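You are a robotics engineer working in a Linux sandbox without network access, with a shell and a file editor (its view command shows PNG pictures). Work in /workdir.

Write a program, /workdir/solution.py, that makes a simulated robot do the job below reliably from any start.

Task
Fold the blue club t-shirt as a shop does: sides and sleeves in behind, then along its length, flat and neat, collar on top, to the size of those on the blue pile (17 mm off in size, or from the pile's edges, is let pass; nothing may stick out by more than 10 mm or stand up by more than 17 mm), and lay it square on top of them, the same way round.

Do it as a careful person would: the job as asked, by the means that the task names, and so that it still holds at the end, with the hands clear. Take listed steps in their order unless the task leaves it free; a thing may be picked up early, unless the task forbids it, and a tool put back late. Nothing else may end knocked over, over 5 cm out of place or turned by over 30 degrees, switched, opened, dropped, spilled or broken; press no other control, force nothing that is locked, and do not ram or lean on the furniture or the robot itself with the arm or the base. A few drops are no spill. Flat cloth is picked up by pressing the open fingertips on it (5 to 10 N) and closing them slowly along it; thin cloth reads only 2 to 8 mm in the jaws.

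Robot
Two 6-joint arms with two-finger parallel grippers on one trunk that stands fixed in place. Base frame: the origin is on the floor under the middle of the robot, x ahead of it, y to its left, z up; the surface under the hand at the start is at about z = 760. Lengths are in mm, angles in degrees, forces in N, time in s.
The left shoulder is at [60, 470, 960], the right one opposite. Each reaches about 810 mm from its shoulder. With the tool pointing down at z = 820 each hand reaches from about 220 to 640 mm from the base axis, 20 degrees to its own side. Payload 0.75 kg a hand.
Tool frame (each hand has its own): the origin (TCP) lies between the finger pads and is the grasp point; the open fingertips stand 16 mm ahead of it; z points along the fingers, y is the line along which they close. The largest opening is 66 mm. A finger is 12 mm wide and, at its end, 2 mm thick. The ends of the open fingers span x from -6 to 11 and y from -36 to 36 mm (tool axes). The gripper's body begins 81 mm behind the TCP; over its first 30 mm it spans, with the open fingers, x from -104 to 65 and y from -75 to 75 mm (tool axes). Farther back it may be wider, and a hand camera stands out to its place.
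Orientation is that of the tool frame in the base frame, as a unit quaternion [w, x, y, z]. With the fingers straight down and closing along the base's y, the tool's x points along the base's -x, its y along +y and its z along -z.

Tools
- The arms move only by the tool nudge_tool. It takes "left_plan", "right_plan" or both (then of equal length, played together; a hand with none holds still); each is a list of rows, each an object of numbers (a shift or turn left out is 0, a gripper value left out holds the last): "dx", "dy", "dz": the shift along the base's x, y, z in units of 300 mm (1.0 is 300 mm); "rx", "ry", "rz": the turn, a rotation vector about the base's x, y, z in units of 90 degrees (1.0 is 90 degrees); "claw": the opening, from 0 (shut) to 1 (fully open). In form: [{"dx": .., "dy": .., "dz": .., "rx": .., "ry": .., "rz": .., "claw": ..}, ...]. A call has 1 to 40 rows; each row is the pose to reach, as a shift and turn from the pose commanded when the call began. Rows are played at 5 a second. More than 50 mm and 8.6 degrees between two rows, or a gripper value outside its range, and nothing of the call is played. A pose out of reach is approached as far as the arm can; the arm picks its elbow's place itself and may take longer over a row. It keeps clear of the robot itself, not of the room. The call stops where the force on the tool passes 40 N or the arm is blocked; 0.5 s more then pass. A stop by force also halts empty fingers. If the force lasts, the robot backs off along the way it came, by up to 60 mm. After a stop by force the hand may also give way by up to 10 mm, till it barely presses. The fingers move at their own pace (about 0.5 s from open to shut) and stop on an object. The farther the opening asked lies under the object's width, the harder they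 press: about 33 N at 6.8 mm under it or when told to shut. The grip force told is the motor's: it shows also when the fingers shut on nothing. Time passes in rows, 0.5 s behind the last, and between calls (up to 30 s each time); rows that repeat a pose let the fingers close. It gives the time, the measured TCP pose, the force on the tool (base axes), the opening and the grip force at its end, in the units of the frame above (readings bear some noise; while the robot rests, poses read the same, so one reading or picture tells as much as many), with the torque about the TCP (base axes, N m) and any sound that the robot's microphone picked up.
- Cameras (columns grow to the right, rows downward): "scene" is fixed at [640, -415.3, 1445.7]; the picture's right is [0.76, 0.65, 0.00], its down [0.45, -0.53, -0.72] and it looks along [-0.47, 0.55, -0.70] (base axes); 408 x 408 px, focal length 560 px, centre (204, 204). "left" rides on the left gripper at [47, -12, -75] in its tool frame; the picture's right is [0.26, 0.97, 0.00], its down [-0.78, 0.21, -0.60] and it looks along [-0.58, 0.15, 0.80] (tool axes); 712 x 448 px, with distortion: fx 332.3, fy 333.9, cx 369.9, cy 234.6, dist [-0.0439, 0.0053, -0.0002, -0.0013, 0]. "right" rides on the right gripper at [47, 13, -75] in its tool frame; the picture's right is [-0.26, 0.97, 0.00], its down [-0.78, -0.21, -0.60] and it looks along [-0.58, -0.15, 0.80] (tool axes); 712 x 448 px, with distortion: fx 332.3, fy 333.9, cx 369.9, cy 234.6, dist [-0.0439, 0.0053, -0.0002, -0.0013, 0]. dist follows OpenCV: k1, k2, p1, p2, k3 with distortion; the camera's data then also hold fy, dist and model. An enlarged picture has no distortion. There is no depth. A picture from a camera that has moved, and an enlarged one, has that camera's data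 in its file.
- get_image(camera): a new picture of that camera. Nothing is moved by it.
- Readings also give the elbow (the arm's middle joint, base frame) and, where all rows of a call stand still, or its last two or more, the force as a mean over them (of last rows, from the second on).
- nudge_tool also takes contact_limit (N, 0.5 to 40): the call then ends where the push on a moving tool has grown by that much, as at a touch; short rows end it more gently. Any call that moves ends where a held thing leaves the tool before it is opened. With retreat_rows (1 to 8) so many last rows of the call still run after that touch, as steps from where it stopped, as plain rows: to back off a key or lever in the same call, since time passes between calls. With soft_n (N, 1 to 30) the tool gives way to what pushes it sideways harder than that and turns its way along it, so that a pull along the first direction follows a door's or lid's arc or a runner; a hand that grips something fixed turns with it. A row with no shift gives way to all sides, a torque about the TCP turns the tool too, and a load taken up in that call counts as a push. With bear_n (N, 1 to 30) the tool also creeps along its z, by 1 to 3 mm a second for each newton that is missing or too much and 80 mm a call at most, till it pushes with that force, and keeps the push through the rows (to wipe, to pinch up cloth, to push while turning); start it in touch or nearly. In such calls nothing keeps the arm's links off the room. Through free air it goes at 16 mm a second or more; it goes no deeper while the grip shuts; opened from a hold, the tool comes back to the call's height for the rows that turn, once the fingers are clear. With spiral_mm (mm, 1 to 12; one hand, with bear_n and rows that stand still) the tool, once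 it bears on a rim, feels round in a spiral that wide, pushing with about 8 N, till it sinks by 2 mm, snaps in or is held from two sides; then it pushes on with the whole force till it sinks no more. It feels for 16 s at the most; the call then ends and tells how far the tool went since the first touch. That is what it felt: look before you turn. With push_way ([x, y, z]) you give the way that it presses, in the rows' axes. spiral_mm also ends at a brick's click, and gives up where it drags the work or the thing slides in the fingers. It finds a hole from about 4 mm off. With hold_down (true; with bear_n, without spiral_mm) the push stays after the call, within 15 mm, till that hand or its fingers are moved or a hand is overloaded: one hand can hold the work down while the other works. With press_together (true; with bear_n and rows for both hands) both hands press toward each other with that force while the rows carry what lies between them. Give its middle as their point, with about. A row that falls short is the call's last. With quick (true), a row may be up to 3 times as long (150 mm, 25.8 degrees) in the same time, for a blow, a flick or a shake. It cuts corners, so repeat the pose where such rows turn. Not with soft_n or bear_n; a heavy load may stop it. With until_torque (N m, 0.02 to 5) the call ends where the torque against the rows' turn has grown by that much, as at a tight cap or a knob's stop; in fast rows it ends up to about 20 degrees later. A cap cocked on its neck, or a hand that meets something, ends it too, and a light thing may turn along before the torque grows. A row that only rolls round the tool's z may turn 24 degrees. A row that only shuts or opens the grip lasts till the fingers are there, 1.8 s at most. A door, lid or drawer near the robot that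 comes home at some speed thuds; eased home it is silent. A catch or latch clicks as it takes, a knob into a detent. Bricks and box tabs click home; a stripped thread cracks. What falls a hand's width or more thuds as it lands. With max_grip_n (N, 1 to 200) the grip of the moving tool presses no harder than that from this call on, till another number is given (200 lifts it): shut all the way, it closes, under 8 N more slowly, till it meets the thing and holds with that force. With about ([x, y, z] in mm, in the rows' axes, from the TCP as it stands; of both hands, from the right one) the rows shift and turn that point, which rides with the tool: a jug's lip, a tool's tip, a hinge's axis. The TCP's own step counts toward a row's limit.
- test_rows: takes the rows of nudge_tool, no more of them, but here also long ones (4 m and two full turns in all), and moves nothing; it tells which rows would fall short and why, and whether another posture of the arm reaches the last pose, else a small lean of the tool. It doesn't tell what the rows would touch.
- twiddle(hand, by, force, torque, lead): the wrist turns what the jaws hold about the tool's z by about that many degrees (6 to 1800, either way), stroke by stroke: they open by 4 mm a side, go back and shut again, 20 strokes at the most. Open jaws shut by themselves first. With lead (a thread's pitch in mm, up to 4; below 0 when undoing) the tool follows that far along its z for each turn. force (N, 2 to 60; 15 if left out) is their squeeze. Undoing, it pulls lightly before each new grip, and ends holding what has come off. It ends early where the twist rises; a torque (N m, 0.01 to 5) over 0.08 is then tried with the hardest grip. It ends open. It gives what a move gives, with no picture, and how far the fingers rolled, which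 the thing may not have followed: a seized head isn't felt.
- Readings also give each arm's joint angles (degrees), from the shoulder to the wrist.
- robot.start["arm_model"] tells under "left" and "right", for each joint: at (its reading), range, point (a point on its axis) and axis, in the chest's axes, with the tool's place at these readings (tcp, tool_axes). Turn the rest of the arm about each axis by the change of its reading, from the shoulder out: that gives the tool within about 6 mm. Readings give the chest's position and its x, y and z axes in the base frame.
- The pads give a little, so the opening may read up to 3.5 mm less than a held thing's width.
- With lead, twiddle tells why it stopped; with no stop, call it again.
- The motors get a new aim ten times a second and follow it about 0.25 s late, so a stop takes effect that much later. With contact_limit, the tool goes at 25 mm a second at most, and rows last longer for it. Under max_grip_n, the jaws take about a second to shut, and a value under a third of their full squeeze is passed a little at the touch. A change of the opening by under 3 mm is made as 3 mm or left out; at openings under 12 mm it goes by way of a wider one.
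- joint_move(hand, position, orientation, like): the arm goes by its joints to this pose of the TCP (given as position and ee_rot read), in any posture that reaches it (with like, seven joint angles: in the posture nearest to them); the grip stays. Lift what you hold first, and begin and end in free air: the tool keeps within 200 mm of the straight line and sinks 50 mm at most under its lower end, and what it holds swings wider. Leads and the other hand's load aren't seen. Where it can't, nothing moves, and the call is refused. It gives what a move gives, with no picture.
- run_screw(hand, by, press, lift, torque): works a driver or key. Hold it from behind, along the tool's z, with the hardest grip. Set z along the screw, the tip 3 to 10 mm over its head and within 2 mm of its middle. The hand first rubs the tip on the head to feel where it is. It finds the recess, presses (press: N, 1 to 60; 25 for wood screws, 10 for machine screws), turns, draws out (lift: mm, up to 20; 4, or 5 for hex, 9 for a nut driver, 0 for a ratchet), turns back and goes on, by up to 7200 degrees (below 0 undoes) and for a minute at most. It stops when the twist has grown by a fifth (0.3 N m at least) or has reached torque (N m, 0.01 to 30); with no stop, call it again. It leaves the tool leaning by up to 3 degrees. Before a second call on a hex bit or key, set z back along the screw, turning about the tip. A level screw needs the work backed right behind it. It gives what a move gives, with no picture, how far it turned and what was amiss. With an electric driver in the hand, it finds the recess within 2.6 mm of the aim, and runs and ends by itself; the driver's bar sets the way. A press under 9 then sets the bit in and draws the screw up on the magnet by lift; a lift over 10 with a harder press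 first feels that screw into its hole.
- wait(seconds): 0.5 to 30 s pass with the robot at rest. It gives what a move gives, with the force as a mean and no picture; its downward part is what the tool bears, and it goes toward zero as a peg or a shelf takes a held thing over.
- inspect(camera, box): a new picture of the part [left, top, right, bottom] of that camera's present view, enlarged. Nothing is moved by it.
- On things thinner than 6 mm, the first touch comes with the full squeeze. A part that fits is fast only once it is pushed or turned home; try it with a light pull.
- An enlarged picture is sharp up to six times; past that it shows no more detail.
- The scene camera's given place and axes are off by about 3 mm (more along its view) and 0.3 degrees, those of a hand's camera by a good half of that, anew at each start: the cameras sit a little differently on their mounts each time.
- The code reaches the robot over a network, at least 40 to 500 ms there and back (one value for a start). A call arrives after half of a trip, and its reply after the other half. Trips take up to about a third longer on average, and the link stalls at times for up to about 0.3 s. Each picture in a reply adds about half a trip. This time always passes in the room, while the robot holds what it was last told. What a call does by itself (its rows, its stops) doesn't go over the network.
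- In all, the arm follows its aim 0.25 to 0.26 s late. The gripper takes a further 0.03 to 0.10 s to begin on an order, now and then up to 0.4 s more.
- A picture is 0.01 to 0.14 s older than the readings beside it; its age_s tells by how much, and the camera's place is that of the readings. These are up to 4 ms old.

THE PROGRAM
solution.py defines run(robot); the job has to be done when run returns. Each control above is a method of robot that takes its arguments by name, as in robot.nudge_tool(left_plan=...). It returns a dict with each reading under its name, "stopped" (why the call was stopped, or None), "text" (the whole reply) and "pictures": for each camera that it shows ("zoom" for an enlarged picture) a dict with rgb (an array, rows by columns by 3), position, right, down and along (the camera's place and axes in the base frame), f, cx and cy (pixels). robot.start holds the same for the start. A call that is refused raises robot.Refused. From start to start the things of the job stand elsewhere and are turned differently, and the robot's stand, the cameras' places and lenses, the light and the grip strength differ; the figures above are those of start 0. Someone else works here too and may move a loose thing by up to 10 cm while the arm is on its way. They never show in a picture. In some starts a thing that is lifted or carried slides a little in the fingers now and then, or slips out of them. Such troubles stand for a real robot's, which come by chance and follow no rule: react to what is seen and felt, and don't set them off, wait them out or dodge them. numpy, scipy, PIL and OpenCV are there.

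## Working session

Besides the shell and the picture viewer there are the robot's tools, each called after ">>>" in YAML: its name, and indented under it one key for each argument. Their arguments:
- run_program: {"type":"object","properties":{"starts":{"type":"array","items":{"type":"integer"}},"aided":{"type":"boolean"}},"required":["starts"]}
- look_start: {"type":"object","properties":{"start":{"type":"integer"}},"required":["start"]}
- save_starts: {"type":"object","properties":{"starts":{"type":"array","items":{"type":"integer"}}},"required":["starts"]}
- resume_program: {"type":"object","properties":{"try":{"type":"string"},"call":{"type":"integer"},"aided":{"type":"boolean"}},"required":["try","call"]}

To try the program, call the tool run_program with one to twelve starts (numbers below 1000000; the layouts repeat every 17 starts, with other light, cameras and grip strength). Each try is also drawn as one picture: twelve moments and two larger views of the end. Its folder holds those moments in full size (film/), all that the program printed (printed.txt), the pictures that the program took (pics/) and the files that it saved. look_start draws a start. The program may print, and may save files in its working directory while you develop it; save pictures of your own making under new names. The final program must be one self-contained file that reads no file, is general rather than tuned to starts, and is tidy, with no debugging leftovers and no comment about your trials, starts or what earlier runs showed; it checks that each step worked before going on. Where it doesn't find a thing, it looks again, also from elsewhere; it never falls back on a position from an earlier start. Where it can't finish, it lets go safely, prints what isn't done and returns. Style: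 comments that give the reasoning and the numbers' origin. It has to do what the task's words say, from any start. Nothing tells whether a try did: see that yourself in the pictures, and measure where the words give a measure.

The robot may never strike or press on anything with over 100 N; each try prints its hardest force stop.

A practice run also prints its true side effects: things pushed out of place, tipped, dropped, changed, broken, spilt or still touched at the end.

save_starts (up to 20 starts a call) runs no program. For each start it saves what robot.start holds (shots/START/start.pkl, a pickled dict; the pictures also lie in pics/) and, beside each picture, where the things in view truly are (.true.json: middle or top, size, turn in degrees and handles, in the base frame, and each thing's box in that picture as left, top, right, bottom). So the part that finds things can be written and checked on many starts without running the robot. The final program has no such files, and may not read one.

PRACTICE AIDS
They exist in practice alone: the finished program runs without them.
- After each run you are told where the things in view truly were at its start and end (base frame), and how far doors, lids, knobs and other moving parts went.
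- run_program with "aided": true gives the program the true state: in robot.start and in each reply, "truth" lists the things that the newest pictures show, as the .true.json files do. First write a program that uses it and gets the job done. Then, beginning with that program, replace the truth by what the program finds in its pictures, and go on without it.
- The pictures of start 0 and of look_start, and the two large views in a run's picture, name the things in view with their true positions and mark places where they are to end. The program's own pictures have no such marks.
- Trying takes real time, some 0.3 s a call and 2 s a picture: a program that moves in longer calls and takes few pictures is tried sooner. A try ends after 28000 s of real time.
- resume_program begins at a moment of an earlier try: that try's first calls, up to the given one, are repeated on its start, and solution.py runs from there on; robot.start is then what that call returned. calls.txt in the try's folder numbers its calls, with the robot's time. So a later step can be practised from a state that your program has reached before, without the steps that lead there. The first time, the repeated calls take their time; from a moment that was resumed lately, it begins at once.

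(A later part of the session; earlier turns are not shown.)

```bash
cd /workdir && cat src/f_fold.py src/h_stack.py
```

```text
# ---------------------------------------------------------------- spreading and folding

HALF_WIDTH = 92.0
PACKET_LENGTH = 222.0
HEM_PINCH, SHOULDER = np.array([12.0, 149.0]), np.array([361.0, 158.0])
DOWN_SLEEVE = unit(SLEEVE_TIP - SHIRT[4])
SHOULDER_BITE = 60.0
HEM_GAP = 21.0
LAST_ROUND = 3000.0


class Folder(Bench):
    """Spreads the shirt and folds it on the table."""

    spreads = 0   # how often it has been spread from a heap

    def late(self):
        return self.rig.clock > LAST_ROUND

    def left_bound(self):
        """The y up to which the shirt and the left hand may go without touching the pile."""
        return min(self.pile(PILE_OUTLINE)[:, 1].min() - 55, 60.0)

    def line_out(self, pick, leftward=False):
        """Lay the shirt in a line, from the first tip that `pick` names and the right hand reaches."""
        def choose():
            return next(filter(None, (self.stances({"right": (spot, bearing(out))}) for spot, out in pick())), None)

        self.take(choose, {"right": 42.0})
        self.lay_line(leftward)
        snapshot(self, 'line', state=False)  #D

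    def line_ends(self):
        return self.stances({hand: (spot, bearing(out)) for hand, (spot, out) in zip(HANDS, self.sight.ends())})

    def diagonal(self):
        """A shirt that was laid by both sleeves has its hem flat and far: the poses that take the hem's
        left corner, or the side as near to it as the arm reaches, and the right sleeve. Else None."""
        lie = Lie(self.sight, cut(SHIRT, (200, 0), (1, 0)))
        print('DBG T', round(lie.misfit, 1), round(lie.frame.angle))  #D
        if lie.misfit > 4.5 or abs(wrap(lie.frame.angle - 180)) > 30:
            return None
        tip, out = self.sight.tip(heading(-110))
        spots = (lie.frame((d, -HEM_PINCH[1] + 4)) for d in np.arange(HEM_PINCH[0], 150, 8))
        return next(filter(None, (self.stances({"left": (spot, -40), "right": (tip, bearing(out))}, 40) for spot in spots)), None)

    def open_out(self, choose):
        """Take the shirt by two far tips and lay it toward the robot: a sleeve comes to lie flat on the far side."""
        self.take(choose, both(36.0))
        left, right = (self.rig.pose(hand).tip[:2] for hand in HANDS)
        lying, laid = Frame(left, bearing(right - left)), Frame((max(self.edge + 20, 270.0), self.left_bound()), -90)
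        hold = Hold(self, lying)
        d = hold.d
        hold.move((lying, d, 0, 70), (laid, d, 365, 370), stay=3)
        hold.move((laid, d, 365, 345), (laid, d, 30, 32), (laid, d, 0, 20), step=30)
        self.let_go(both(30.0))
        self.survey()
        snapshot(self, 'open')  #D

    def hem_spot(self, frame, side, radius):
        """Where to pinch the hem's corner on this side; None if it isn't within `radius` of its place."""
        corner = np.array([0, SHIRT_SIDE])
        found = self.sight.corner(frame(corner * (1, side)), unit((-1, side)) @ frame.axes, radius)
        return None if found is None else found + ((HEM_PINCH - corner) * (1, side)) @ frame.axes

    def far_side(self):
        """The lie of a far side that is flat, with its hem on the left, and the poses that take it; else None."""
        lie, side = flat_side(self.sight) or (None, 0)
        if lie is None:   # the sleeve may be rumpled, and yet the body lie flat and square
            lie = Lie(self.sight, cut(SHIRT, (0, -60), (0, -1)))
            print('DBG second', round(lie.misfit, 1), lie.front, round(lie.frame.angle))  #D
            side = int(lie.misfit < 6.2 and abs(wrap(lie.frame.angle + 90)) < 25)
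        if side == 1 and abs(wrap(lie.frame.angle + 90)) < 75:
            frame = lie.frame
            poses = self.stances({"left": (self.hem_spot(frame, 1, 120), frame.angle),
                                  "right": (frame(SHOULDER + DOWN_SLEEVE * SHOULDER_BITE / 2), frame.angle + bearing(DOWN_SLEEVE) - 90)}, wrap(-90 - frame.angle))
            return poses and (lie, poses)
        return None

    def turn_over(self):
        """Hang the shirt by the hem's corner and the shoulder of its far side and lay it toward the robot.

        If it comes to lie on its face, that side is folded over at once, and True is returned.
        """
        lies = []

        def choose():
            lie, poses = self.far_side() or (None, None)
            lies.append(lie)
            return poses

        openings = {"left": 34.0, "right": SHOULDER_BITE}
        self.take(choose, openings)
        lying, fold = lies[-1].frame, lies[-1].front
        laid = Frame((max(self.edge + 140, 400.0), min(self.left_bound(), 40.0)), -90)
        if fold:   # the left hand has to reach the hem's far corner next, and the two hands need room side by side at the hem
            laid = Frame((max(self.edge + 117, 415.0), np.interp(self.edge, (295, 340), (-28, 5))), -90)
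        hold = Hold(self, lying)
        d = HEM_PINCH[0] + np.array([0, min(SHOULDER[0] - HEM_PINCH[0] + 3, np.ptp(hold.d) + 40)])
        print('DBG side hold', hold.d, hold.n, d)  #D
        middle = Frame((lying((0, SHIRT_SIDE)) + laid((0, 215))) / 2, -90 + wrap(lying.angle + 90) / 2)
        drop = np.array([0, 24])
        hold.move((lying, hold.d, hold.n - drop, 60), (middle, d, 0, 250 + drop), (laid, d, (215, 270), 405 + drop), stay=3)
        lay = (laid, d, (215, 270), 385 + drop), (laid, d, 185, 288 + drop), (laid, d, -70, 65 + drop)
        if fold:
            hold.move(*lay, (laid, d, (-122, -140), (40, 55)), step=25)
            hold.lower(*((laid, d - (0, slack), n, height) for slack, n, height in
                         ((3, (-90, -88), (42, 62)), (7, (-60, -35), (32, 50)), (10, (-42, 0), (20, 34)), (10, (-36, -4), (10, 13)))))
            dbg_hang(self, 'over', at(laid((200, 0)), 30), 240)  #D
        else:
            hold.move(*lay, (laid, d, -135 - drop, 20), step=25)
        self.let_go(openings)
        self.survey()
        snapshot(self, 'turn')  #D
        return fold

    def near_fold(self, frame):
        """How far from the shirt's middle the near fold lies, at the hem and at the sleeve's tip, and how crooked it is."""
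        ds = np.arange(20.0, 380, 10)
        widths = np.array([self.sight.reach(frame((d, -HALF_WIDTH)), -frame.axes[1], 45) + HALF_WIDTH for d in ds])
        line = np.polyfit(ds, widths, 1)
        return np.polyval(line, (HEM_PINCH[0], SLEEVE_TIP[0])), np.abs(widths - np.polyval(line, ds)).max()

    def half_folded(self):
        """The lie of the shirt on its face with a neat near fold; None if it lies otherwise."""
        lie = Lie(self.sight, cut(SHIRT, (0, -70), (0, -1)))
        widths, crooked = self.near_fold(lie.frame)
        print('DBG half', round(lie.misfit, 1), lie.front, lie.frame.origin, round(lie.frame.angle), widths, round(crooked))  #D
        neat = lie.misfit < 4.3 and np.abs(widths - (82, 88)).max() < 20 and crooked < 12
        return lie if neat and not lie.front else None

    def loose_tips(self):
        """The tip that stands off from the line last held, as hanging from that one unrolls the rest; then others."""
        sight = self.sight
        (left, _), (right, _) = sight.ends()
        way = across(unit(left - right))
        off = (sight.points - left) @ way
        return [sight.tip(way * np.sign(off.max() + off.min()))] + self.right_tips()

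    def right_tips(self):
        return [self.sight.tip(heading(way), 18) for way in (-90, -135, 180)]

    def sleeve_tips(self):
        """The tip of a sleeve that lies flat, if there is one."""
        lie, side = flat_side(self.sight) or (None, 0)
        return [(lie.frame((SLEEVE_TIP - (3, 14)) * (1, side)), np.array([0, side]) @ lie.frame.axes)] if lie else []

    def take_off(self):
        """Lay the shirt from the pile on the table again, by what hangs down onto the table or else by its middle."""
        spots = iter(self.pile([(40, -40), (-30, -40), (0, 20)]))

        def choose():
            spot = next(spots)
            return self.stances({"right": (spot, bearing(spot - self.rig.arms["right"].shoulder[:2]))}, height=PILE_TOP)

        if self.sight.area > LEAST_AREA / 2:
            self.line_out(self.right_tips)
        else:
            self.take(choose, {"right": 42.0}, height=4.0)
            self.lay_line()
        self.loaded, self.spreads = False, 0
        snapshot(self, 'off', state=False)  #D
        self.see_pile()
        self.survey()

    def open_up(self):
        """From any heap: lay it in a line, in another from that line's free end, and then flat by both ends."""
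        if self.loaded or self.sight.area < LEAST_AREA:
            self.take_off()
        if self.sleeve_tips():
            self.line_out(lambda: self.sleeve_tips() + self.right_tips())
        elif self.spreads % 2:
            self.line_out(self.loose_tips, leftward=True)
        else:
            self.line_out(self.loose_tips if self.spreads else self.right_tips)
            self.line_out(lambda: self.sight.ends())
        self.spreads += 1
        self.open_out(self.line_ends)

    def fold_near(self):
        """Work the shirt on, by what lies flat of it, till it lies face down with its near side folded in."""
        for _ in range(7):
            if self.late():
                break
            if self.far_side():
                if self.turn_over() and self.half_folded():
                    return
            elif self.diagonal():
                self.open_out(self.diagonal)
            else:
                self.open_up()
        raise Trouble("the shirt has not come to lie flat")

    def fold_far(self):
        """Roll the far side over, low, by the hem's corner and the sleeve's tip, till the strip is as wide as the pile."""
        frames = []

        def choose():
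            lie = self.half_folded()
            if lie is None:
                raise Trouble("the near fold has come undone")
            frame = lie.frame
            frames.append(frame)
            tip = self.sight.corner(frame(SLEEVE_TIP), unit((0.2, 1)) @ frame.axes, 32)
            return self.stances({"left": (self.hem_spot(frame, 1, 32), frame.angle),
                                 "right": (None if tip is None else tip + (-5, -8) @ frame.axes, frame.angle)})

        self.take(choose, both(32.0))
        frame = frames[-1]
        hold = Hold(self, frame)
        d, fold = hold.d + (-1, 4), np.array([166, 177]) - self.near_fold(frame)[0] + (14, 19)
        print('DBG far', 'hold', hold.d, hold.n, 'fold', fold)  #D
        flap = hold.n - fold
        hold.lower(*((frame, d, fold + flap * share, height) for share, height in
                     ((0.9, (20, 30)), (0.45, (36, 65)), (0, (42, 78)), (-0.55, (32, 58)), (-1, (10, 19)))))
        self.rig.grip(both(20.0))
        self.rig.go(*({hand: self.rig.pose(hand).shifted(np.r_[-frame.axes[1] * on, up]) for hand in HANDS}
                      for on, up in ((14, 4), (36, 6), (44, 90))), step=14, fine=True)
        self.survey(8.0)
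        snapshot(self, 'strip')  #D

    def sides(self, frame, ds):
        """The n of the folded shirt's two sides at each d: the right one, then the left one."""
        return np.array([[side * (self.sight.reach(frame((d, side * 85)), frame.axes[1] * side, 50) + 85) for side in (-1, 1)] for d in ds])

    def end(self, frame, d, way, ns):
        """The d of the folded shirt's end near `d` at each n; `way` is 1 toward the collar, else -1."""
        return np.array([d + way * self.sight.reach(frame((d, n)), frame.axes[0] * way, 55) for n in ns])

    def centred(self, frame, ds):
        """The frame moved onto the line midway between the sides."""
        slope, offset = np.polyfit(ds, self.sides(frame, ds).mean(1), 1)
        return Frame(frame((0, offset)), frame.angle + np.degrees(slope))

    def strip(self):
        """The frame of the shirt with both sides folded in, from the middle of its hem; its collar is on the right."""
        frame = Lie(self.sight, between(86, -86), whole=True).frame
        frame = frame if abs(wrap(frame.angle + 90)) < 90 else Frame(frame((SHIRT_LENGTH - 10, 0)), frame.angle + 180)
        ds = np.arange(20, 381, 20)
        frame = self.centred(frame, ds)
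        sides, ns = self.sides(frame, ds), np.arange(-60, 61, 10)
        print('DBG strip', frame.origin, round(frame.angle), 'widths', np.ptp(sides, axis=1)[::3], 'hem', self.end(frame, 0, -1, ns)[::3], 'collar', self.end(frame, 410, 1, np.arange(-75, 76, 15)))  #D
        if np.abs(sides).max() > 103 or np.abs(sides[ds > 200]).min() < 70:
            raise Trouble("the sides are not folded in straight")
        return frame

    def fold_hem(self):
        """Lift the hem, draw the strip toward the middle of the table by it, and lay the hem on the shoulders."""
        frames = []

        def choose():
            frame = self.strip()
            frames.append(frame)
            ns = self.sides(frame, (15, 25, 35)).mean(0) + (14, -14)
            return self.stances({hand: (frame((d + 12, n)), frame.angle + 90) for hand, d, n in zip(HANDS, self.end(frame, 0, -1, ns), ns)})

        self.take(choose, both(34.0), 1.2)
        lying, ns, ds = frames[-1], np.arange(-75.0, 76, 5), np.arange(320.0, 385, 4)
        ends = self.end(lying, 410, 1, ns)
        shoulders, top = np.vstack([np.c_[ends, ns]] + [np.c_[ds, side] for side in self.sides(lying, ds).T]), ends.mean()
        hold = Hold(self, lying)
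        # The pinch that lies farther in has less cloth below it; both must pull alike, or the strip swerves.
        n, ahead = hold.n + (-2, 2), hold.d - hold.d.mean()
        # The packet is to lie as far to the right as the left hand can bring the hem.
        reach = lying([(top - HEM_GAP - by, n[0]) for by in range(300)]) - self.rig.arms["left"].shoulder[:2]
        drawn = np.argmax((np.linalg.norm(reach, axis=1) < 718) & (reach[:, 1] > -675))
        laid = Frame(lying((-drawn, 0)), lying.angle)
        print('DBG hem', 'hold', hold.d, hold.n, 'laid', laid.origin, laid.angle, 'top', top)  #D
        hold.move((lying, hold.d, n, 45), (lying, ahead - 25, n, 120), (laid, 92 + 0.7 * ahead, n, 190 - 0.7 * ahead), step=22, stay=1)
        hold.move(*((laid, d, n, height - 0.7 * ahead) for d, height in ((125, 178), (200, 150), (280, 110))), step=22)
        views = self.look(HANDS)
        dump_views('hemmid', views, laid=(laid.origin, laid.angle), edge=self.edge, shoulders=shoulders)  #D
        laid, _ = follow(laid, shoulders, views, 5.0, np.mgrid[-45:46:1.5, -45:46:3].reshape(2, -1).T)
        land = top - HEM_GAP - ahead / 2
        hold.lower((laid, land - 25, n, 60), (laid, land, n, 22), step=22)
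        self.let_go(both(34.0))
        self.survey(8.0)
        snapshot(self, 'packet')  #D

    def packet(self, slack=0.0):
        """The frame of the folded shirt, from the middle of its fold toward the collar, and its length."""
        box = mirrored([(0, 90), (PACKET_LENGTH - 10, 90)])
        frame = Lie(self.sight, box, whole=True).frame
        frame = Frame(frame(box.mean(0)), -90 + wrap(2 * (frame.angle + 90)) / 2)
        ds, ns = np.arange(-80, 71, 10), np.arange(-60, 61, 10)
        frame = self.centred(frame, ds)
        fold, collar, sides = self.end(frame, -110, -1, ns), self.end(frame, 110, 1, ns), self.sides(frame, ds)
        print('DBG packet', frame.origin, round(frame.angle), 'width', np.ptp(sides, axis=1)[::3], 'fold', fold[::3], 'collar', collar)  #D
        length = collar.max() - fold.mean()
        if abs(length - 226) > 17 + slack or np.abs(sides).max() > 105 + slack:
            raise Trouble("the folded shirt is not of the pile's size")
        return Frame(frame((fold.mean(), 0)), frame.angle), length

# ---------------------------------------------------------------- onto the pile

# The pile's shirts reach so far from their middle toward the collar, the left, the fold and the right (mm).
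PILE_REACH = np.array([114.0, 94.0, 114.0, 94.0])
SHIRT_THICKNESS = PILE_TOP / 2
# A picture that shows none of what is sought may also end in an empty array or a fit that fails.
MISHAPS = (Trouble, ValueError, IndexError, cv2.error)


class Stacker(Mover):
    """Lays the folded shirt on the pile, and checks it there."""

    def stack(self):
        """Hang the packet by the corners of its fold and lay it on the pile, toward the robot, with the collar trailing."""
        packets = []

        def choose():
            frame, length = self.packet(slack=10.0)
            packets.append((frame, length))
            ns = self.sides(frame, (25, 35, 45)).mean(0) + (18, -18)
            ds = [np.median(self.end(frame, 0, -1, n * np.linspace(0.55, 1, 7))) + 17 for n in ns]
            print('DBG spots', ns, np.array(ds))  #D
            return self.stances({hand: (frame((d, n)), frame.angle + 90) for hand, d, n in zip(HANDS, ds, ns)},
                                wrap(self.pile.angle + 180 - frame.angle) + 35, 90)

        def carry(*places, **options):
            self.rig.go(*(hold.cupped(frame, d, n, *rest) for frame, d, *rest in places), linked=True, **options)
            self.check_hold(HANDS)

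        self.packet()
        self.fetch_pile()
        self.survey(8.0)
        snapshot(self, 'ready')  #D
        self.take(choose, both(46.0), 1.0, 1.0)
        lying, length = packets[-1]
        hold = Hold(self, lying)
        # The pinch that lies farther in has less cloth below it: that hand stays lower, and nearer the collar.
        n, ahead, free = hold.n + (-2, 2), hold.d - hold.d.mean(), length - 8
        print('DBG flip hold', hold.d, hold.n, 'length', length)  #D
        # The frame of the landing: from the fingertips' last place, away from the collar.
        laid = Frame(self.pile((28 - length / 2, 0)), self.pile.angle + 180)
        middle = Frame((lying((0.3 * free, 0)) + laid((-free, 0))) / 2, lying.angle + wrap(laid.angle - lying.angle) / 2)
        high = PILE_TOP + free + 20 - ahead
        carry((lying, hold.d, 45), (lying, 0.17 * free + 0.7 * ahead, 0.6 * free - 0.7 * ahead), (lying, 0.28 * free, 0.9 * free - ahead),
              (lying, 0.3 * free, high), (middle, 0, high, 1, 20), (laid, 5 - free, high - 4, 1, 20), step=22, stay=2)
        dbg_hang(self, 'hang')  #D
        way = [(laid, (free + 10) * (on - 1) - ahead * on, PILE_TOP + (free - ahead) * up + 14, cup, tilt)
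               for on, up, cup, tilt in ((0.15, 0.89, 1, 20), (0.38, 0.72, 1, 20), (0.62, 0.48, 1, 20), (0.85, 0.2, 0.5, 20), (1.0, 0.0, 0.2, 20))]
        carry(*way, step=18)
        self.rig.settle({hand: pose.tip for hand, pose in hold.cupped(*way[-1][:2], n, *way[-1][2:]).items()}, 2.5, 1)
        print('DBG landed', {h: (self.pile.local(self.rig.pose(h).tip), self.rig.pose(h).tip[2] - 802, self.rig.pose(h).axes[:, 2], round(self.rig.pose(h).facing())) for h in HANDS})  #D
        dbg_hang(self, 'landed', at(self.pile((-60, 0)), 60), 150)  #D
        self.loaded = True
        self.rig.grip(both(16.0))
        self.rig.go(*({hand: self.rig.pose(hand).shifted(np.r_[laid.axes[0] * out, up], 30.0) for hand in HANDS}
                      for out, up in ((10, 14), (24, 30), (35, 90))), step=14, fine=True)

    def examine(self):
        """The shirt on the pile, seen twice from above and from both sides."""
        rig, pile, left = self.rig, self.pile, self.rig.arms["left"]
        park, views = outlook(OVER_PILE)["right"], []
        for turn in (-125, 0):
            rig.go({"left": left.gaze(at(pile.origin, PILE_TOP + 25), turn, -26, 400), "right": park})
            views += self.look(["left"])
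        low = at((self.edge + 130, min(pile.origin[1] - 300, -60)), 40)
        low = Pose(low, tool_axes(bearing(pile.origin - low[:2]), 38), JAWS)
        rig.go({"left": Pose(at(pile((0, 270)), 230), tool_axes(pile.angle - 100, 15), JAWS), "right": low.shifted(UP * 150, JAWS)})
        views += self.look(HANDS)
        rig.go({"right": low})
        views += self.look(["right"])
        rig.go({"right": low.shifted(UP * 150, JAWS)}, {"right": park})
        exam_report(self, views)  #D
        return Stacked(views, pile)

    def nudge(self, way, along, start, end):
        """Push the shirt on the pile in by one edge, from `start` to `end`; `way` points out of that edge."""
        rig, pile, out = self.rig, self.pile, heading(way)
        straight = bearing(pile(out * end) - rig.arms["left"].shoulder[:2])
        facing = straight + wrap(2 * (pile.angle + way - straight)) / 2

        def beside(far, above=0.0):
            return {"left": Pose(at(pile(out * (far + 7) + across(out) * along), PILE_TOP + 4 + above), tool_axes(facing), 56.0)}

        end -= 15   # the cloth gives by that much before it slides
        rig.go(beside(start + 18, 85))
        rig.look("left")
        rig.go(beside(start + 16))
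        rig.settle({"left": beside(start + 10)["left"].tip}, 1.5, 1)
        rig.go(beside(end), step=8, fine=True)
        rig.settle({"left": beside(end)["left"].tip}, 1.5, 1)
        print('DBG nudged', way, along, start, end, pile.local(rig.pose("left").tip), rig.pose("left").tip[2] - 760)  #D
        rig.go(beside(end + 14, 4), beside(start + 10, 85), fine=True)

    def square_up(self):
        """Check the shirt on the pile against the task's measures; where it lies off the middle, push it there."""
        # The pictures are good to some millimetres, which are kept in hand till time gets short.
        margin = 4.0 if self.rig.clock < 0.6 * LAST_ROUND else 0.0
        for nudges in range(3):
            seen = self.examine()
            if seen.askew is None or abs(seen.askew) > 20:
                raise Trouble("the shirt's print does not lie as the pile's does")
            if seen.height > SHIRT_THICKNESS + 25 - margin:
                raise Trouble("the shirt stands up by %.0f mm" % (seen.height - SHIRT_THICKNESS))
            over = seen.reach - PILE_REACH
            # How far each side is to go in. The collar can't be pushed: it would ruck up.
            shifts = np.maximum((over - np.roll(over, 2)) / 2, over - 6) * (0, 1, 1, 1)
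            side = np.argmax(shifts)
            if nudges == 2 or shifts[side] < 5:
                break
            way = SIDES[side]
            self.nudge(way, np.clip(seen.farthest(way), -55, 55) * (way != 180), seen.reach[side], seen.reach[side] - shifts[side])
        sizes = over[:2] + over[2:]
        if max(sizes.max(), over.max() + 1) > 19 - margin or min(sizes.min(), over.min()) < 1.5 * margin - 16:
            raise Trouble("the shirt's edges are off the pile's by %s mm" % over)
        if seen.tags.max() > 12 - margin or abs(seen.askew) > 12 - margin:
            raise Trouble("the shirt does not lie neat and square")

    def recover(self):
        """After a mishap: let go, take the hands away, and see where things are."""
        self.put_down()
        self.park()
        if not self.loaded:
            with suppress(Trouble):
                self.see_pile()
        self.survey()
        snapshot(self, 'trouble', state=False)  #D

    def work(self):
        """Do the steps in turn. Each begins by checking that the shirt lies as it needs it, so a step that has
        failed is tried once more; after that the shirt is spread again."""
        steps = (self.open_up, self.fold_near, self.fold_far, self.fold_hem, self.stack, self.square_up)
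        step, failed, upset = 0, None, False
        step = getattr(self, 'first', 0)  #D
        while step < len(steps):
            try:
                if upset:
                    self.recover()
                upset = False
                steps[step]()
                step += 1
            except MISHAPS as mishap:
                print("%s: %s" % (steps[step].__name__.replace("_", " "), mishap))
                dbg_trouble(mishap)  #D
                upset = True
                if step >= 2 and failed != step:
                    failed = step
                elif self.late():
                    raise
                else:
                    step, failed = int(step >= 2), None


def run(robot):
    job = Stacker(robot)
    try:
        job.look_round()
        job.work()
    except MISHAPS as mishap:
        print("Not done: the shirt does not lie folded on the pile as asked (%s)." % mishap)
        job.put_down()
    try:
        job.bring_home()
    except MISHAPS as mishap:
        print("Not done: the pile is not back in its place (%s)." % mishap)
    with suppress(Trouble):
        job.park()
```

```bash
cd /workdir && cat src/dbg.py; cat crop.py; python3 crop.py '*_packet' 050 10 290 -300 20 1.5 4 34 36 37 39 41 44 46 48 49 50
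```

```text
import pickle, time, os
np.set_printoptions(precision=1, suppress=True, linewidth=160)
_LOG = dict(n=0, t0=time.time(), truth=None, clock=0)
class Spy:
    def __init__(s, robot):
        s._r = robot; s.start = robot.start; s.Refused = robot.Refused; s.calls = 0
        _LOG['truth'] = robot.start.get('truth')
    def __getattr__(s, name):
        fn = getattr(s._r, name)
        def call(**kw):
            t = time.time(); r = fn(**kw); s.calls += 1; _LOG['calls'] = _LOG.get('calls', 0) + 1
            if r.get('truth'): _LOG['truth'] = r['truth'] + [t for t in _LOG['truth'] or [] if t['name'] not in [u['name'] for u in r['truth']]]
            if 'left_position' in r:
                _LOG['clock'] = r['clock']
                hs = [h for h in HANDS if h + '_plan' in kw] or HANDS
                extra = [l for l in r['text'].split('\n') if not l.startswith(('left_', 'right_', 'chest', 'clock', 'left joints', 'right joints'))]
                opts = {k: v for k, v in kw.items() if not k.endswith('_plan')}
                print(f"   #{_LOG['calls']} t={r['clock']} real={time.time()-t:.0f} n={len(kw.get(hs[0]+'_plan', []))} {opts or ''}",
                      *[f"{h[0]}:{r[h+'_position']} w={r[h+'_grip_width']} F={r[h+'_ft_force']}" for h in hs], ' | '.join(extra)[:260], *([r[h+'_joint angles'] for h in hs] if 'out of reach' in r['text'] else []))
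            return r
        return call
def shirt_truth():
    for t in _LOG['truth'] or []:
        if t['name'].startswith('blue'): return t
def save_state(name, obj):
    pickle.dump((obj, _LOG.get('calls', 0)), open(name + '.pkl', 'wb'))
def save_top(name, views, marks=(), height=0.0):
    im, _ = top_view(views, height)
    im = np.ascontiguousarray(im[..., ::-1])
    for k, p in enumerate(marks):
        c = tuple(np.int32(np.round(to_cells(p))))
        cv2.circle(im, c, 3, [(0,255,0),(0,255,255),(255,0,255),(255,255,0),(255,255,255)][k % 5], -1)
    im = np.ascontiguousarray(im[::-1, ::-1])
    for y in range(-700, 700, 100): cv2.putText(im, str(y), (int(999 - (y + 810) / CELL) - 12, 515), 0, 0.35, (255, 255, 255), 1)
    for x in range(200, 900, 100): cv2.putText(im, str(x), (200, int(519 - (x - 150) / CELL) + 4), 0, 0.35, (255, 255, 255), 1)
    cv2.imwrite(name + '.png', im[40:, 195:930])

def dump_rig(rig, name='state', **extra):
    d = dict(sum=rig.map.sum, weight=rig.map.weight, model=_LOG['model'], calls=_LOG.get('calls', 0), extra=extra,
             arms={h: dict(a.__dict__, aim=a.aim.__dict__) for h, a in rig.arms.items()})
    pickle.dump(d, open(name + '.pkl', 'wb')); print('state', name, 'after call', d['calls'])
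def new_rig(robot, path=None):
    robot = Spy(robot)
    if path is None:
        _LOG['model'] = {k: robot.start[k] for k in ('arm_model', 'chest position')}
        return Rig(robot)
    d = pickle.load(open(path, 'rb'))
    _LOG['model'] = d['model']; _LOG['calls'] = d['calls']
    st = dict(robot.start)
    if 'left_position' not in st: st = dict(robot.wait(seconds=0.5))
    st.update(d['model']); robot.start = st
    rig = Rig(robot)
    rig.map = TableMap.__new__(TableMap); rig.map.sum, rig.map.weight = d['sum'], d['weight']
    for h, a in d['arms'].items():
        if isinstance(a, dict): rig.arms[h].__dict__.update(a); rig.arms[h].aim = Pose(**a['aim'])
        else: rig.arms[h].sightings, rig.arms[h].moves, rig.arms[h].aim = a[0], a[1], Pose(*a[2])
    rig.extra = d['extra']
    return rig
def dump_views(name, views, **extra):
    pickle.dump(([v.__dict__ for v in views], _LOG['truth'], extra), open(name + '.views', 'wb'))
def start_no():
    import re
    m = re.search(r'start(\d+)', os.getcwd()); return int(m.group(1)) if m else -1
import builtins
_F = open('log.txt', 'a', buffering=1) if os.path.basename(os.getcwd()) != 'workdir' else None
def print(*a, **k): builtins.print(*a, **k, file=_F)
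# crop.py NAME RUN x0 x1 y0 y1 scale starts... : fine top views, brightened
exec(open('off.py').read())
def fine(V,x0,x1,y0,y1,k=2.0,h=10):
    X,Y=np.meshgrid(np.arange(x1,x0,-1/k),np.arange(y1,y0,-1/k),indexing='ij'); P=np.dstack([X,Y,X*0+TABLE_Z+h]).astype(np.float32)
    tot=0; W=0
    for v in V:
        uv=np.ascontiguousarray(v.project(P),np.float32); c=cv2.remap(v.rgb,uv,None,cv2.INTER_CUBIC); s=cv2.remap(v.clear*255,uv,None,cv2.INTER_LINEAR)>250
        w=s/np.linalg.norm(P-v.place,axis=2)**40*1e100; tot=tot+c*w[...,None]; W=W+w
    im=tot/(W[...,None]+1e-300); b=im[...,2]>1.5*im[...,0]
    g=190/np.percentile(im[...,2][b],90) if b.sum()>100 else 1
    return np.ascontiguousarray(np.clip(im*g,0,255).astype(np.uint8)[...,::-1])
if __name__=='__main__':
    name,run=sys.argv[1:3]; dx0,dx1,y0,y1,k,cols=map(float,sys.argv[3:9]); ims=[]
    for s in sys.argv[9:]:
        s,_,tt=s.partition('@'); fs=sorted(glob.glob(f'runs/{run}_start{s}/{"*"+tt if tt else ""}{name}.views'))
        if not fs: continue
        V,T,e=load(fs[-1]); x1=e['edge']+dx1; im=fine(V,e['edge']+dx0,x1,y0,y1,k)
        if T:
          for j,p in enumerate(corners(T)): cv2.circle(im,(int((y1-p[1])*k),int((x1-p[0])*k)),4,[(0,255,0),(0,255,255),(255,0,255),(255,255,0),(255,255,255)][j],-1)
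        cv2.putText(im,f'{s} {os.path.basename(fs[-1])[:-6]}',(4,18),0,0.6,(0,255,255),2); ims.append(im)
    mont(ims,'v/m.png',int(cols),ims[0].shape[0])
```

View /workdir/v/m.png

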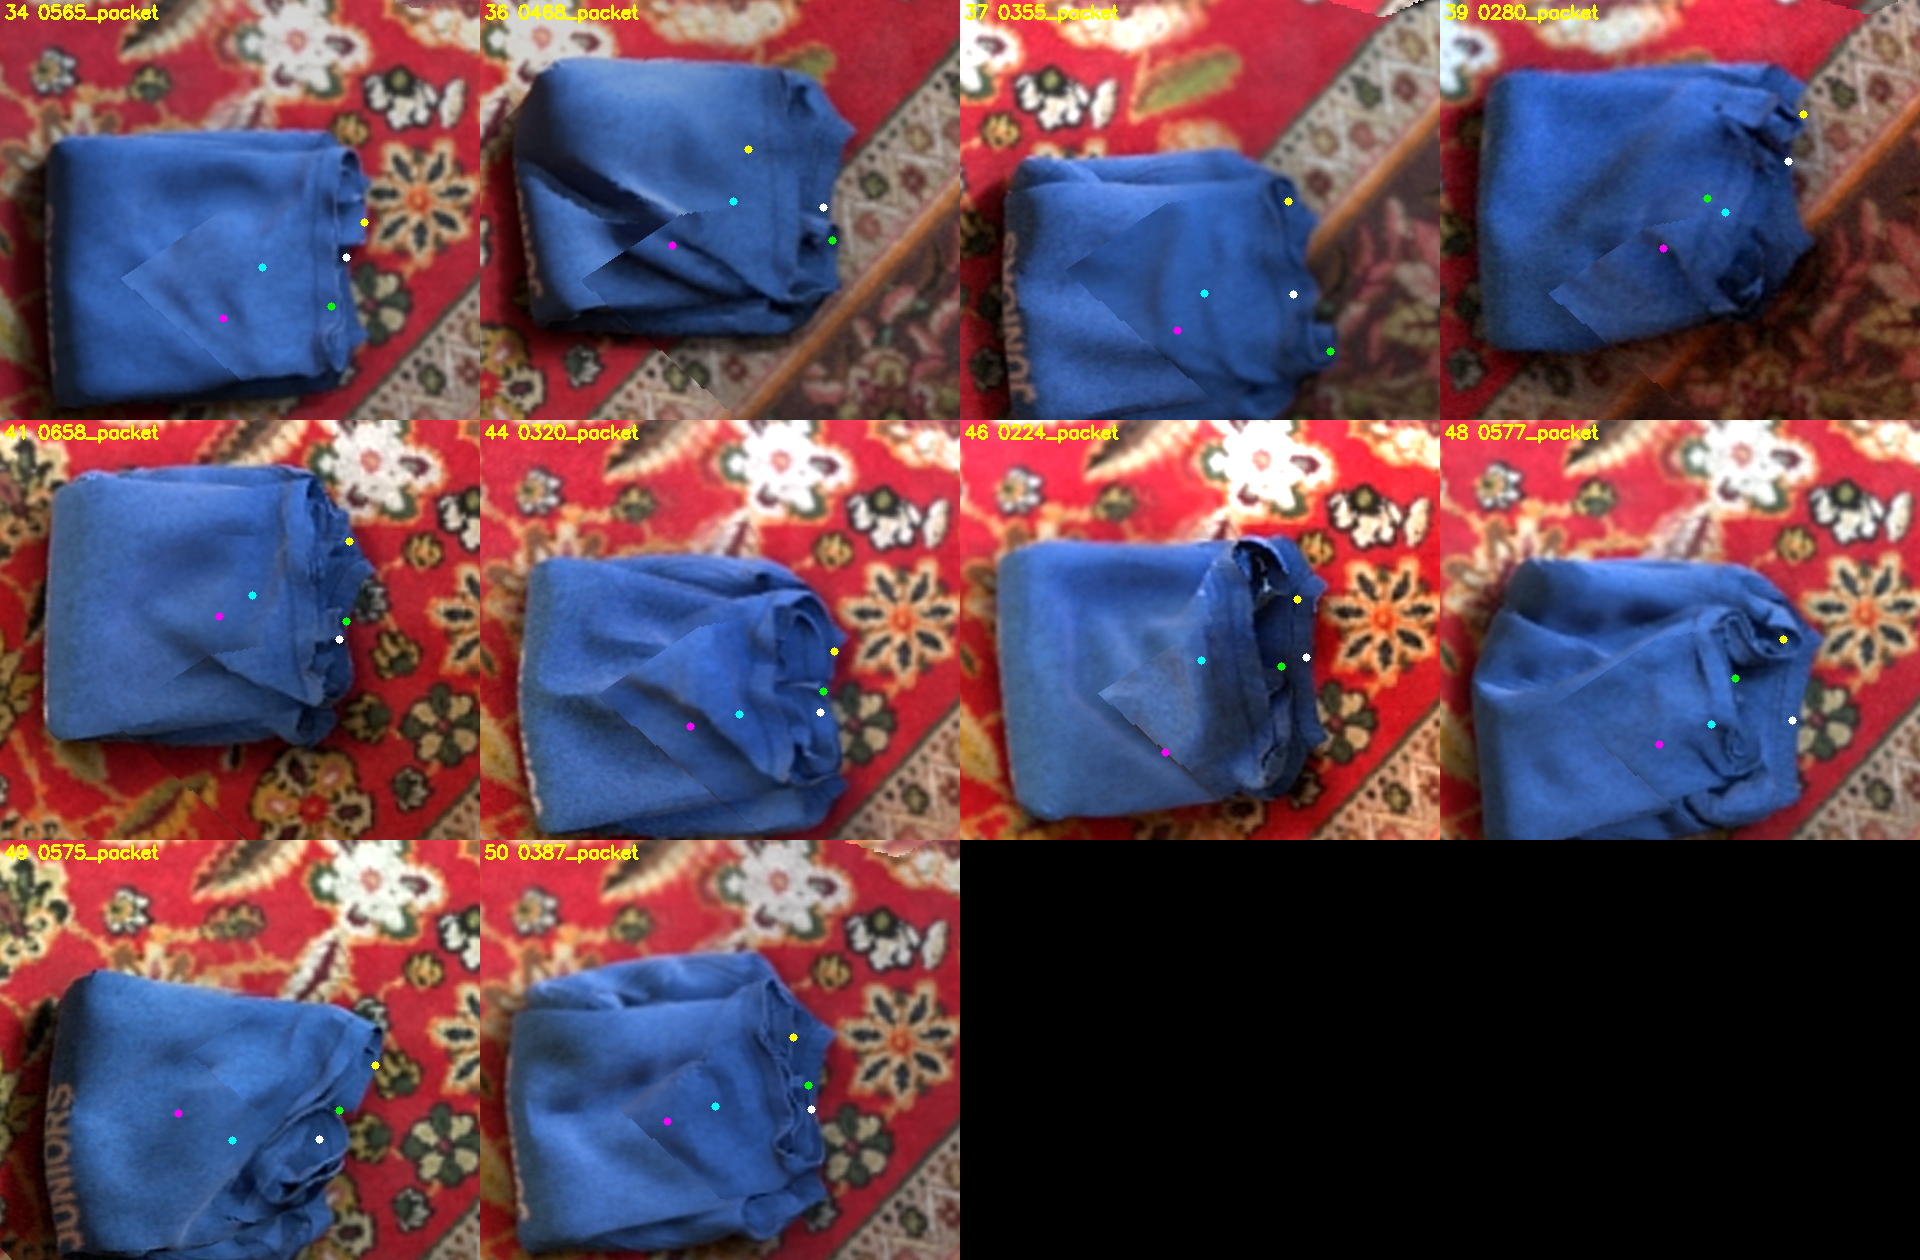

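```bash
cd /workdir && python3 crop.py '*_strip' 050 0 280 -470 50 1.2 3 34 36 37 39 41 44 46 48 49 50 && cp v/m.png v/a.png; ls runs/050_start34; cat xlib.py
```

```text
0061_line.png
0061_line.views
0096_line.png
0096_line.views
0136_open.pkl
0136_open.png
0136_open.views
0178_line.png
0178_line.views
0208_open.pkl
0208_open.png
0208_open.views
0251_line.png
0251_line.views
0285_line.png
0285_line.views
0319_open.pkl
0319_open.png
0319_open.views
0365_line.png
0365_line.views
0399_open.pkl
0399_open.png
0399_open.views
0444_turn.pkl
0444_turn.png
0444_turn.views
0495_turn.pkl
0495_turn.png
0495_turn.views
0526_strip.pkl
0526_strip.png
0526_strip.views
0565_packet.pkl
0565_packet.png
0565_packet.views
0612_ready.pkl
0612_ready.png
0612_ready.views
0680_exam.png
0680_exam.views
0680_onpile.pkl
0680_onpile.png
0680_onpile.views
0700_trouble.png
0700_trouble.views
0731_exam.png
0731_exam.views
0731_onpile.pkl
0731_onpile.png
0731_onpile.views
calls.txt
film
film.png
hemmid.views
log.txt
pics
pile210.views
pile224.views
pile284.views
pile298.views
printed.txt
solution.py
z_0485_over.png
z_0643_hang.png
z_0650_landed.png
def pile_truth():
    T=sorted([t for t in _LOG['truth'] or [] if t['name'].startswith('folded')],key=lambda t:-t['centre'][2])
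    return [(np.array(t['centre'][:2]),t['yaw']+90,t['tilt'],t['centre'][2]) for t in T]
def snapshot(b,name,marks=(),lines=(),state=True):
    """top picture + views + resumable state"""
    s=b.sight; t=shirt_truth(); name='%04d_%s'%(_LOG['clock'],name)
    tm=(t['own_corners']+[t['neck']]) if t else []
    if t: print(name,'truth',np.array(tm).tolist(),'top',t['top_z'],'open',t['lies_open'])
    im,_=top_view(s.views,6); im=np.ascontiguousarray(im[...,::-1])
    for c in cv2.findContours(s.cloth.astype(np.uint8),cv2.RETR_EXTERNAL,cv2.CHAIN_APPROX_SIMPLE)[0]: cv2.polylines(im,[c],True,(0,255,255),1)
    for l in lines: cv2.polylines(im,[np.int32(np.round(to_cells(np.array(l))))],True,(255,0,255),1)
    for k,p in enumerate(tm): cv2.circle(im,tuple(np.int32(np.round(to_cells(np.array(p))))),3,[(0,255,0),(0,255,255),(255,0,255),(255,255,0),(255,255,255)][k%5],-1)
    for p in marks: cv2.drawMarker(im,tuple(np.int32(np.round(to_cells(np.array(p))))),(0,0,255),cv2.MARKER_CROSS,9,2)
    r0=int((b.edge-70-150)/CELL); im=np.ascontiguousarray(im[r0:r0+400,110:760][::-1,::-1])
    cv2.putText(im,f"{start_no()} {name} e={b.edge:.0f} t={_LOG['clock']:.0f}",(4,392),0,0.6,(0,255,255),1)
    cv2.imwrite(name+'.png',im)
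    dump_views(name,s.views,edge=b.edge,pile=(b.pile.origin,b.pile.angle))
    if state:
        rig=b.rig
        d=dict(sum=rig.map.sum,weight=rig.map.weight,model=_LOG['model'],calls=_LOG.get('calls',0),edge=b.edge,more=dict(loaded=b.loaded,home=b.home,spreads=b.spreads),pile=(b.pile.origin,b.pile.angle),views=[v.__dict__ for v in s.views],truth=_LOG['truth'],
               arms={h:dict(a.__dict__,aim=a.aim.__dict__,pile=None) for h,a in rig.arms.items()})
        pickle.dump(d,open(name+'.pkl','wb')); print('state',name,'after call',d['calls'])
def new_bench(robot,path=None,cls=None):
    robot=Spy(robot); cls=cls or Bench
    if path is None:
        _LOG['model']={k:robot.start[k] for k in ('arm_model','chest position')}
        b=cls(robot); b.look_round(); return b
    d=pickle.load(open(path,'rb')); _LOG['model']=d['model']; _LOG['calls']=d['calls']; _LOG['truth']=d['truth']
    st=dict(robot.start)
    if 'left_position' not in st: st=dict(robot.wait(seconds=0.5))
    st.update(d['model']); robot.start=st
    b=cls.__new__(cls); b.rig=rig=Rig(robot); b.edge=d['edge']; b.loaded=False; b.__dict__.update(d.get('more',{})); _LOG['clock']=rig.clock=st['clock']
    rig.map=TableMap.__new__(TableMap); rig.map.sum,rig.map.weight=d['sum'],d['weight']
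    for h,a in d['arms'].items(): rig.arms[h].__dict__.update(a); rig.arms[h].aim=Pose(**a['aim'])
    b.set_pile(Frame(*d['pile'])); V=[]
    for x in d['views']: v=View.__new__(View); v.__dict__.update(x); V.append(v)
    b.sight=Sight(V,b.pile)
    return b
def zoom(b,name,p,half=230):
    v=View(b.rig.robot.start['pictures']['scene'],'scene') if 'scene' in b.rig.robot.start.get('pictures',{}) else View(b.rig.robot.get_image(camera='scene')['pictures']['scene'],'scene')
    c=v.project(np.array(p,float)); r=half*560/norm(np.array(p)-v.place)
    c=np.clip(c,r,408-r) if r<204 else np.array([204,204]); r=min(r,204)
    im=b.rig.robot.inspect(camera='scene',box=[int(c[0]-r),int(c[1]-r),int(c[0]+r),int(c[1]+r)])['pictures']['zoom']['rgb']
    im=np.ascontiguousarray(np.asarray(im)[...,::-1]); cv2.putText(im,f"{start_no()} {name}",(4,im.shape[0]-8),0,0.8,(0,255,255),2); cv2.imwrite('z_'+name+'.png',im)
def dbg_hang(b,name,p=None,half=170):
    if p is None: p=np.mean([b.rig.pose(h).tip for h in HANDS],0); p[2]=(p[2]+TABLE_Z+20)/2
    name='%04d_%s'%(_LOG['clock'],name); zoom(b,name,p,half)
    t=shirt_truth()
    if t: print(name,'own',np.array(t['own_corners']+[t['neck']]).astype(int).tolist(),'top',t['top_z'],'w',[b.rig.arms[h].opening for h in HANDS])
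def dbg_trouble(e):
    print('TROUBLE t=%d'%_LOG['clock'],repr(e))
    if not isinstance(e,Trouble):
        import traceback; print(traceback.format_exc())
def shirt_report(b,name):
    t=shirt_truth()
    if not t: return
    F=Frame(*pile_truth()[0][:2])
    print(name,'pile',pile_truth(),'seen',pose_of(b.pile),'home',b.home); print(name,'corners',F.local(np.array(t['corners'])).round().tolist(),'own',F.local(np.array(t['own_corners'])).round().tolist(),'neck',F.local(np.array(t['neck'])),'top',t['top_z']-802)
def exam_report(b,V):
    name='%04d_exam'%_LOG['clock']; dump_views(name,V,edge=b.edge,pile=(b.pile.origin,b.pile.angle)); F=b.pile; top=-1
    try:
        S=Stacked(V,F); top=S.height
        print('EXAM',name,'reach',S.reach,'tags',S.tags,'h',S.height,'cork',S.cork,'askew',S.askew and round(S.askew,1),'far',[round(S.farthest(w)) for w in SIDES],'located',[int(v.located) for v in V])
    except Trouble as e: print('EXAM',name,e)
    t=shirt_truth(); shirt_report(b,name)
    if t: F=Frame(*pile_truth()[0][:2]); top=t['top_z']-802
    im,_=top_view(V[:2],62); im=np.ascontiguousarray(im[...,::-1])
    M=np.float32([to_cells(F((150,150))),to_cells(F((150,-150))),to_cells(F((-150,150)))])
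    im=cv2.warpAffine(im,cv2.getAffineTransform(M,np.float32([(0,0),(450,0),(0,450)])),(450,450),flags=cv2.INTER_CUBIC)
    cv2.rectangle(im,(int(1.5*(150-94.5)),int(1.5*(150-114.5))),(int(1.5*(150+94.5)),int(1.5*(150+114.5))),(0,255,255),1)
    cv2.putText(im,f"{start_no()} {name} top={top:.0f}",(4,442),0,0.6,(0,255,255),2)
    c=at(b.pile.origin,55); R=[]
    for v in (V[2],V[4]):
        a=unit(c-v.place); r=unit(np.cross(a,UP)); dn=np.cross(a,r); X,Y=np.meshgrid(np.linspace(-170,170,450),np.linspace(-85,85,225))
        R.append(cv2.remap(v.rgb,np.float32(v.project(c+X[...,None]*r+Y[...,None]*dn)),None,cv2.INTER_CUBIC)[...,::-1])
    cv2.imwrite(name+'.png',np.hstack([im,np.vstack(R)]))
    if len(V)==5 and b.rig.map is not None: snapshot(b,'onpile')
```

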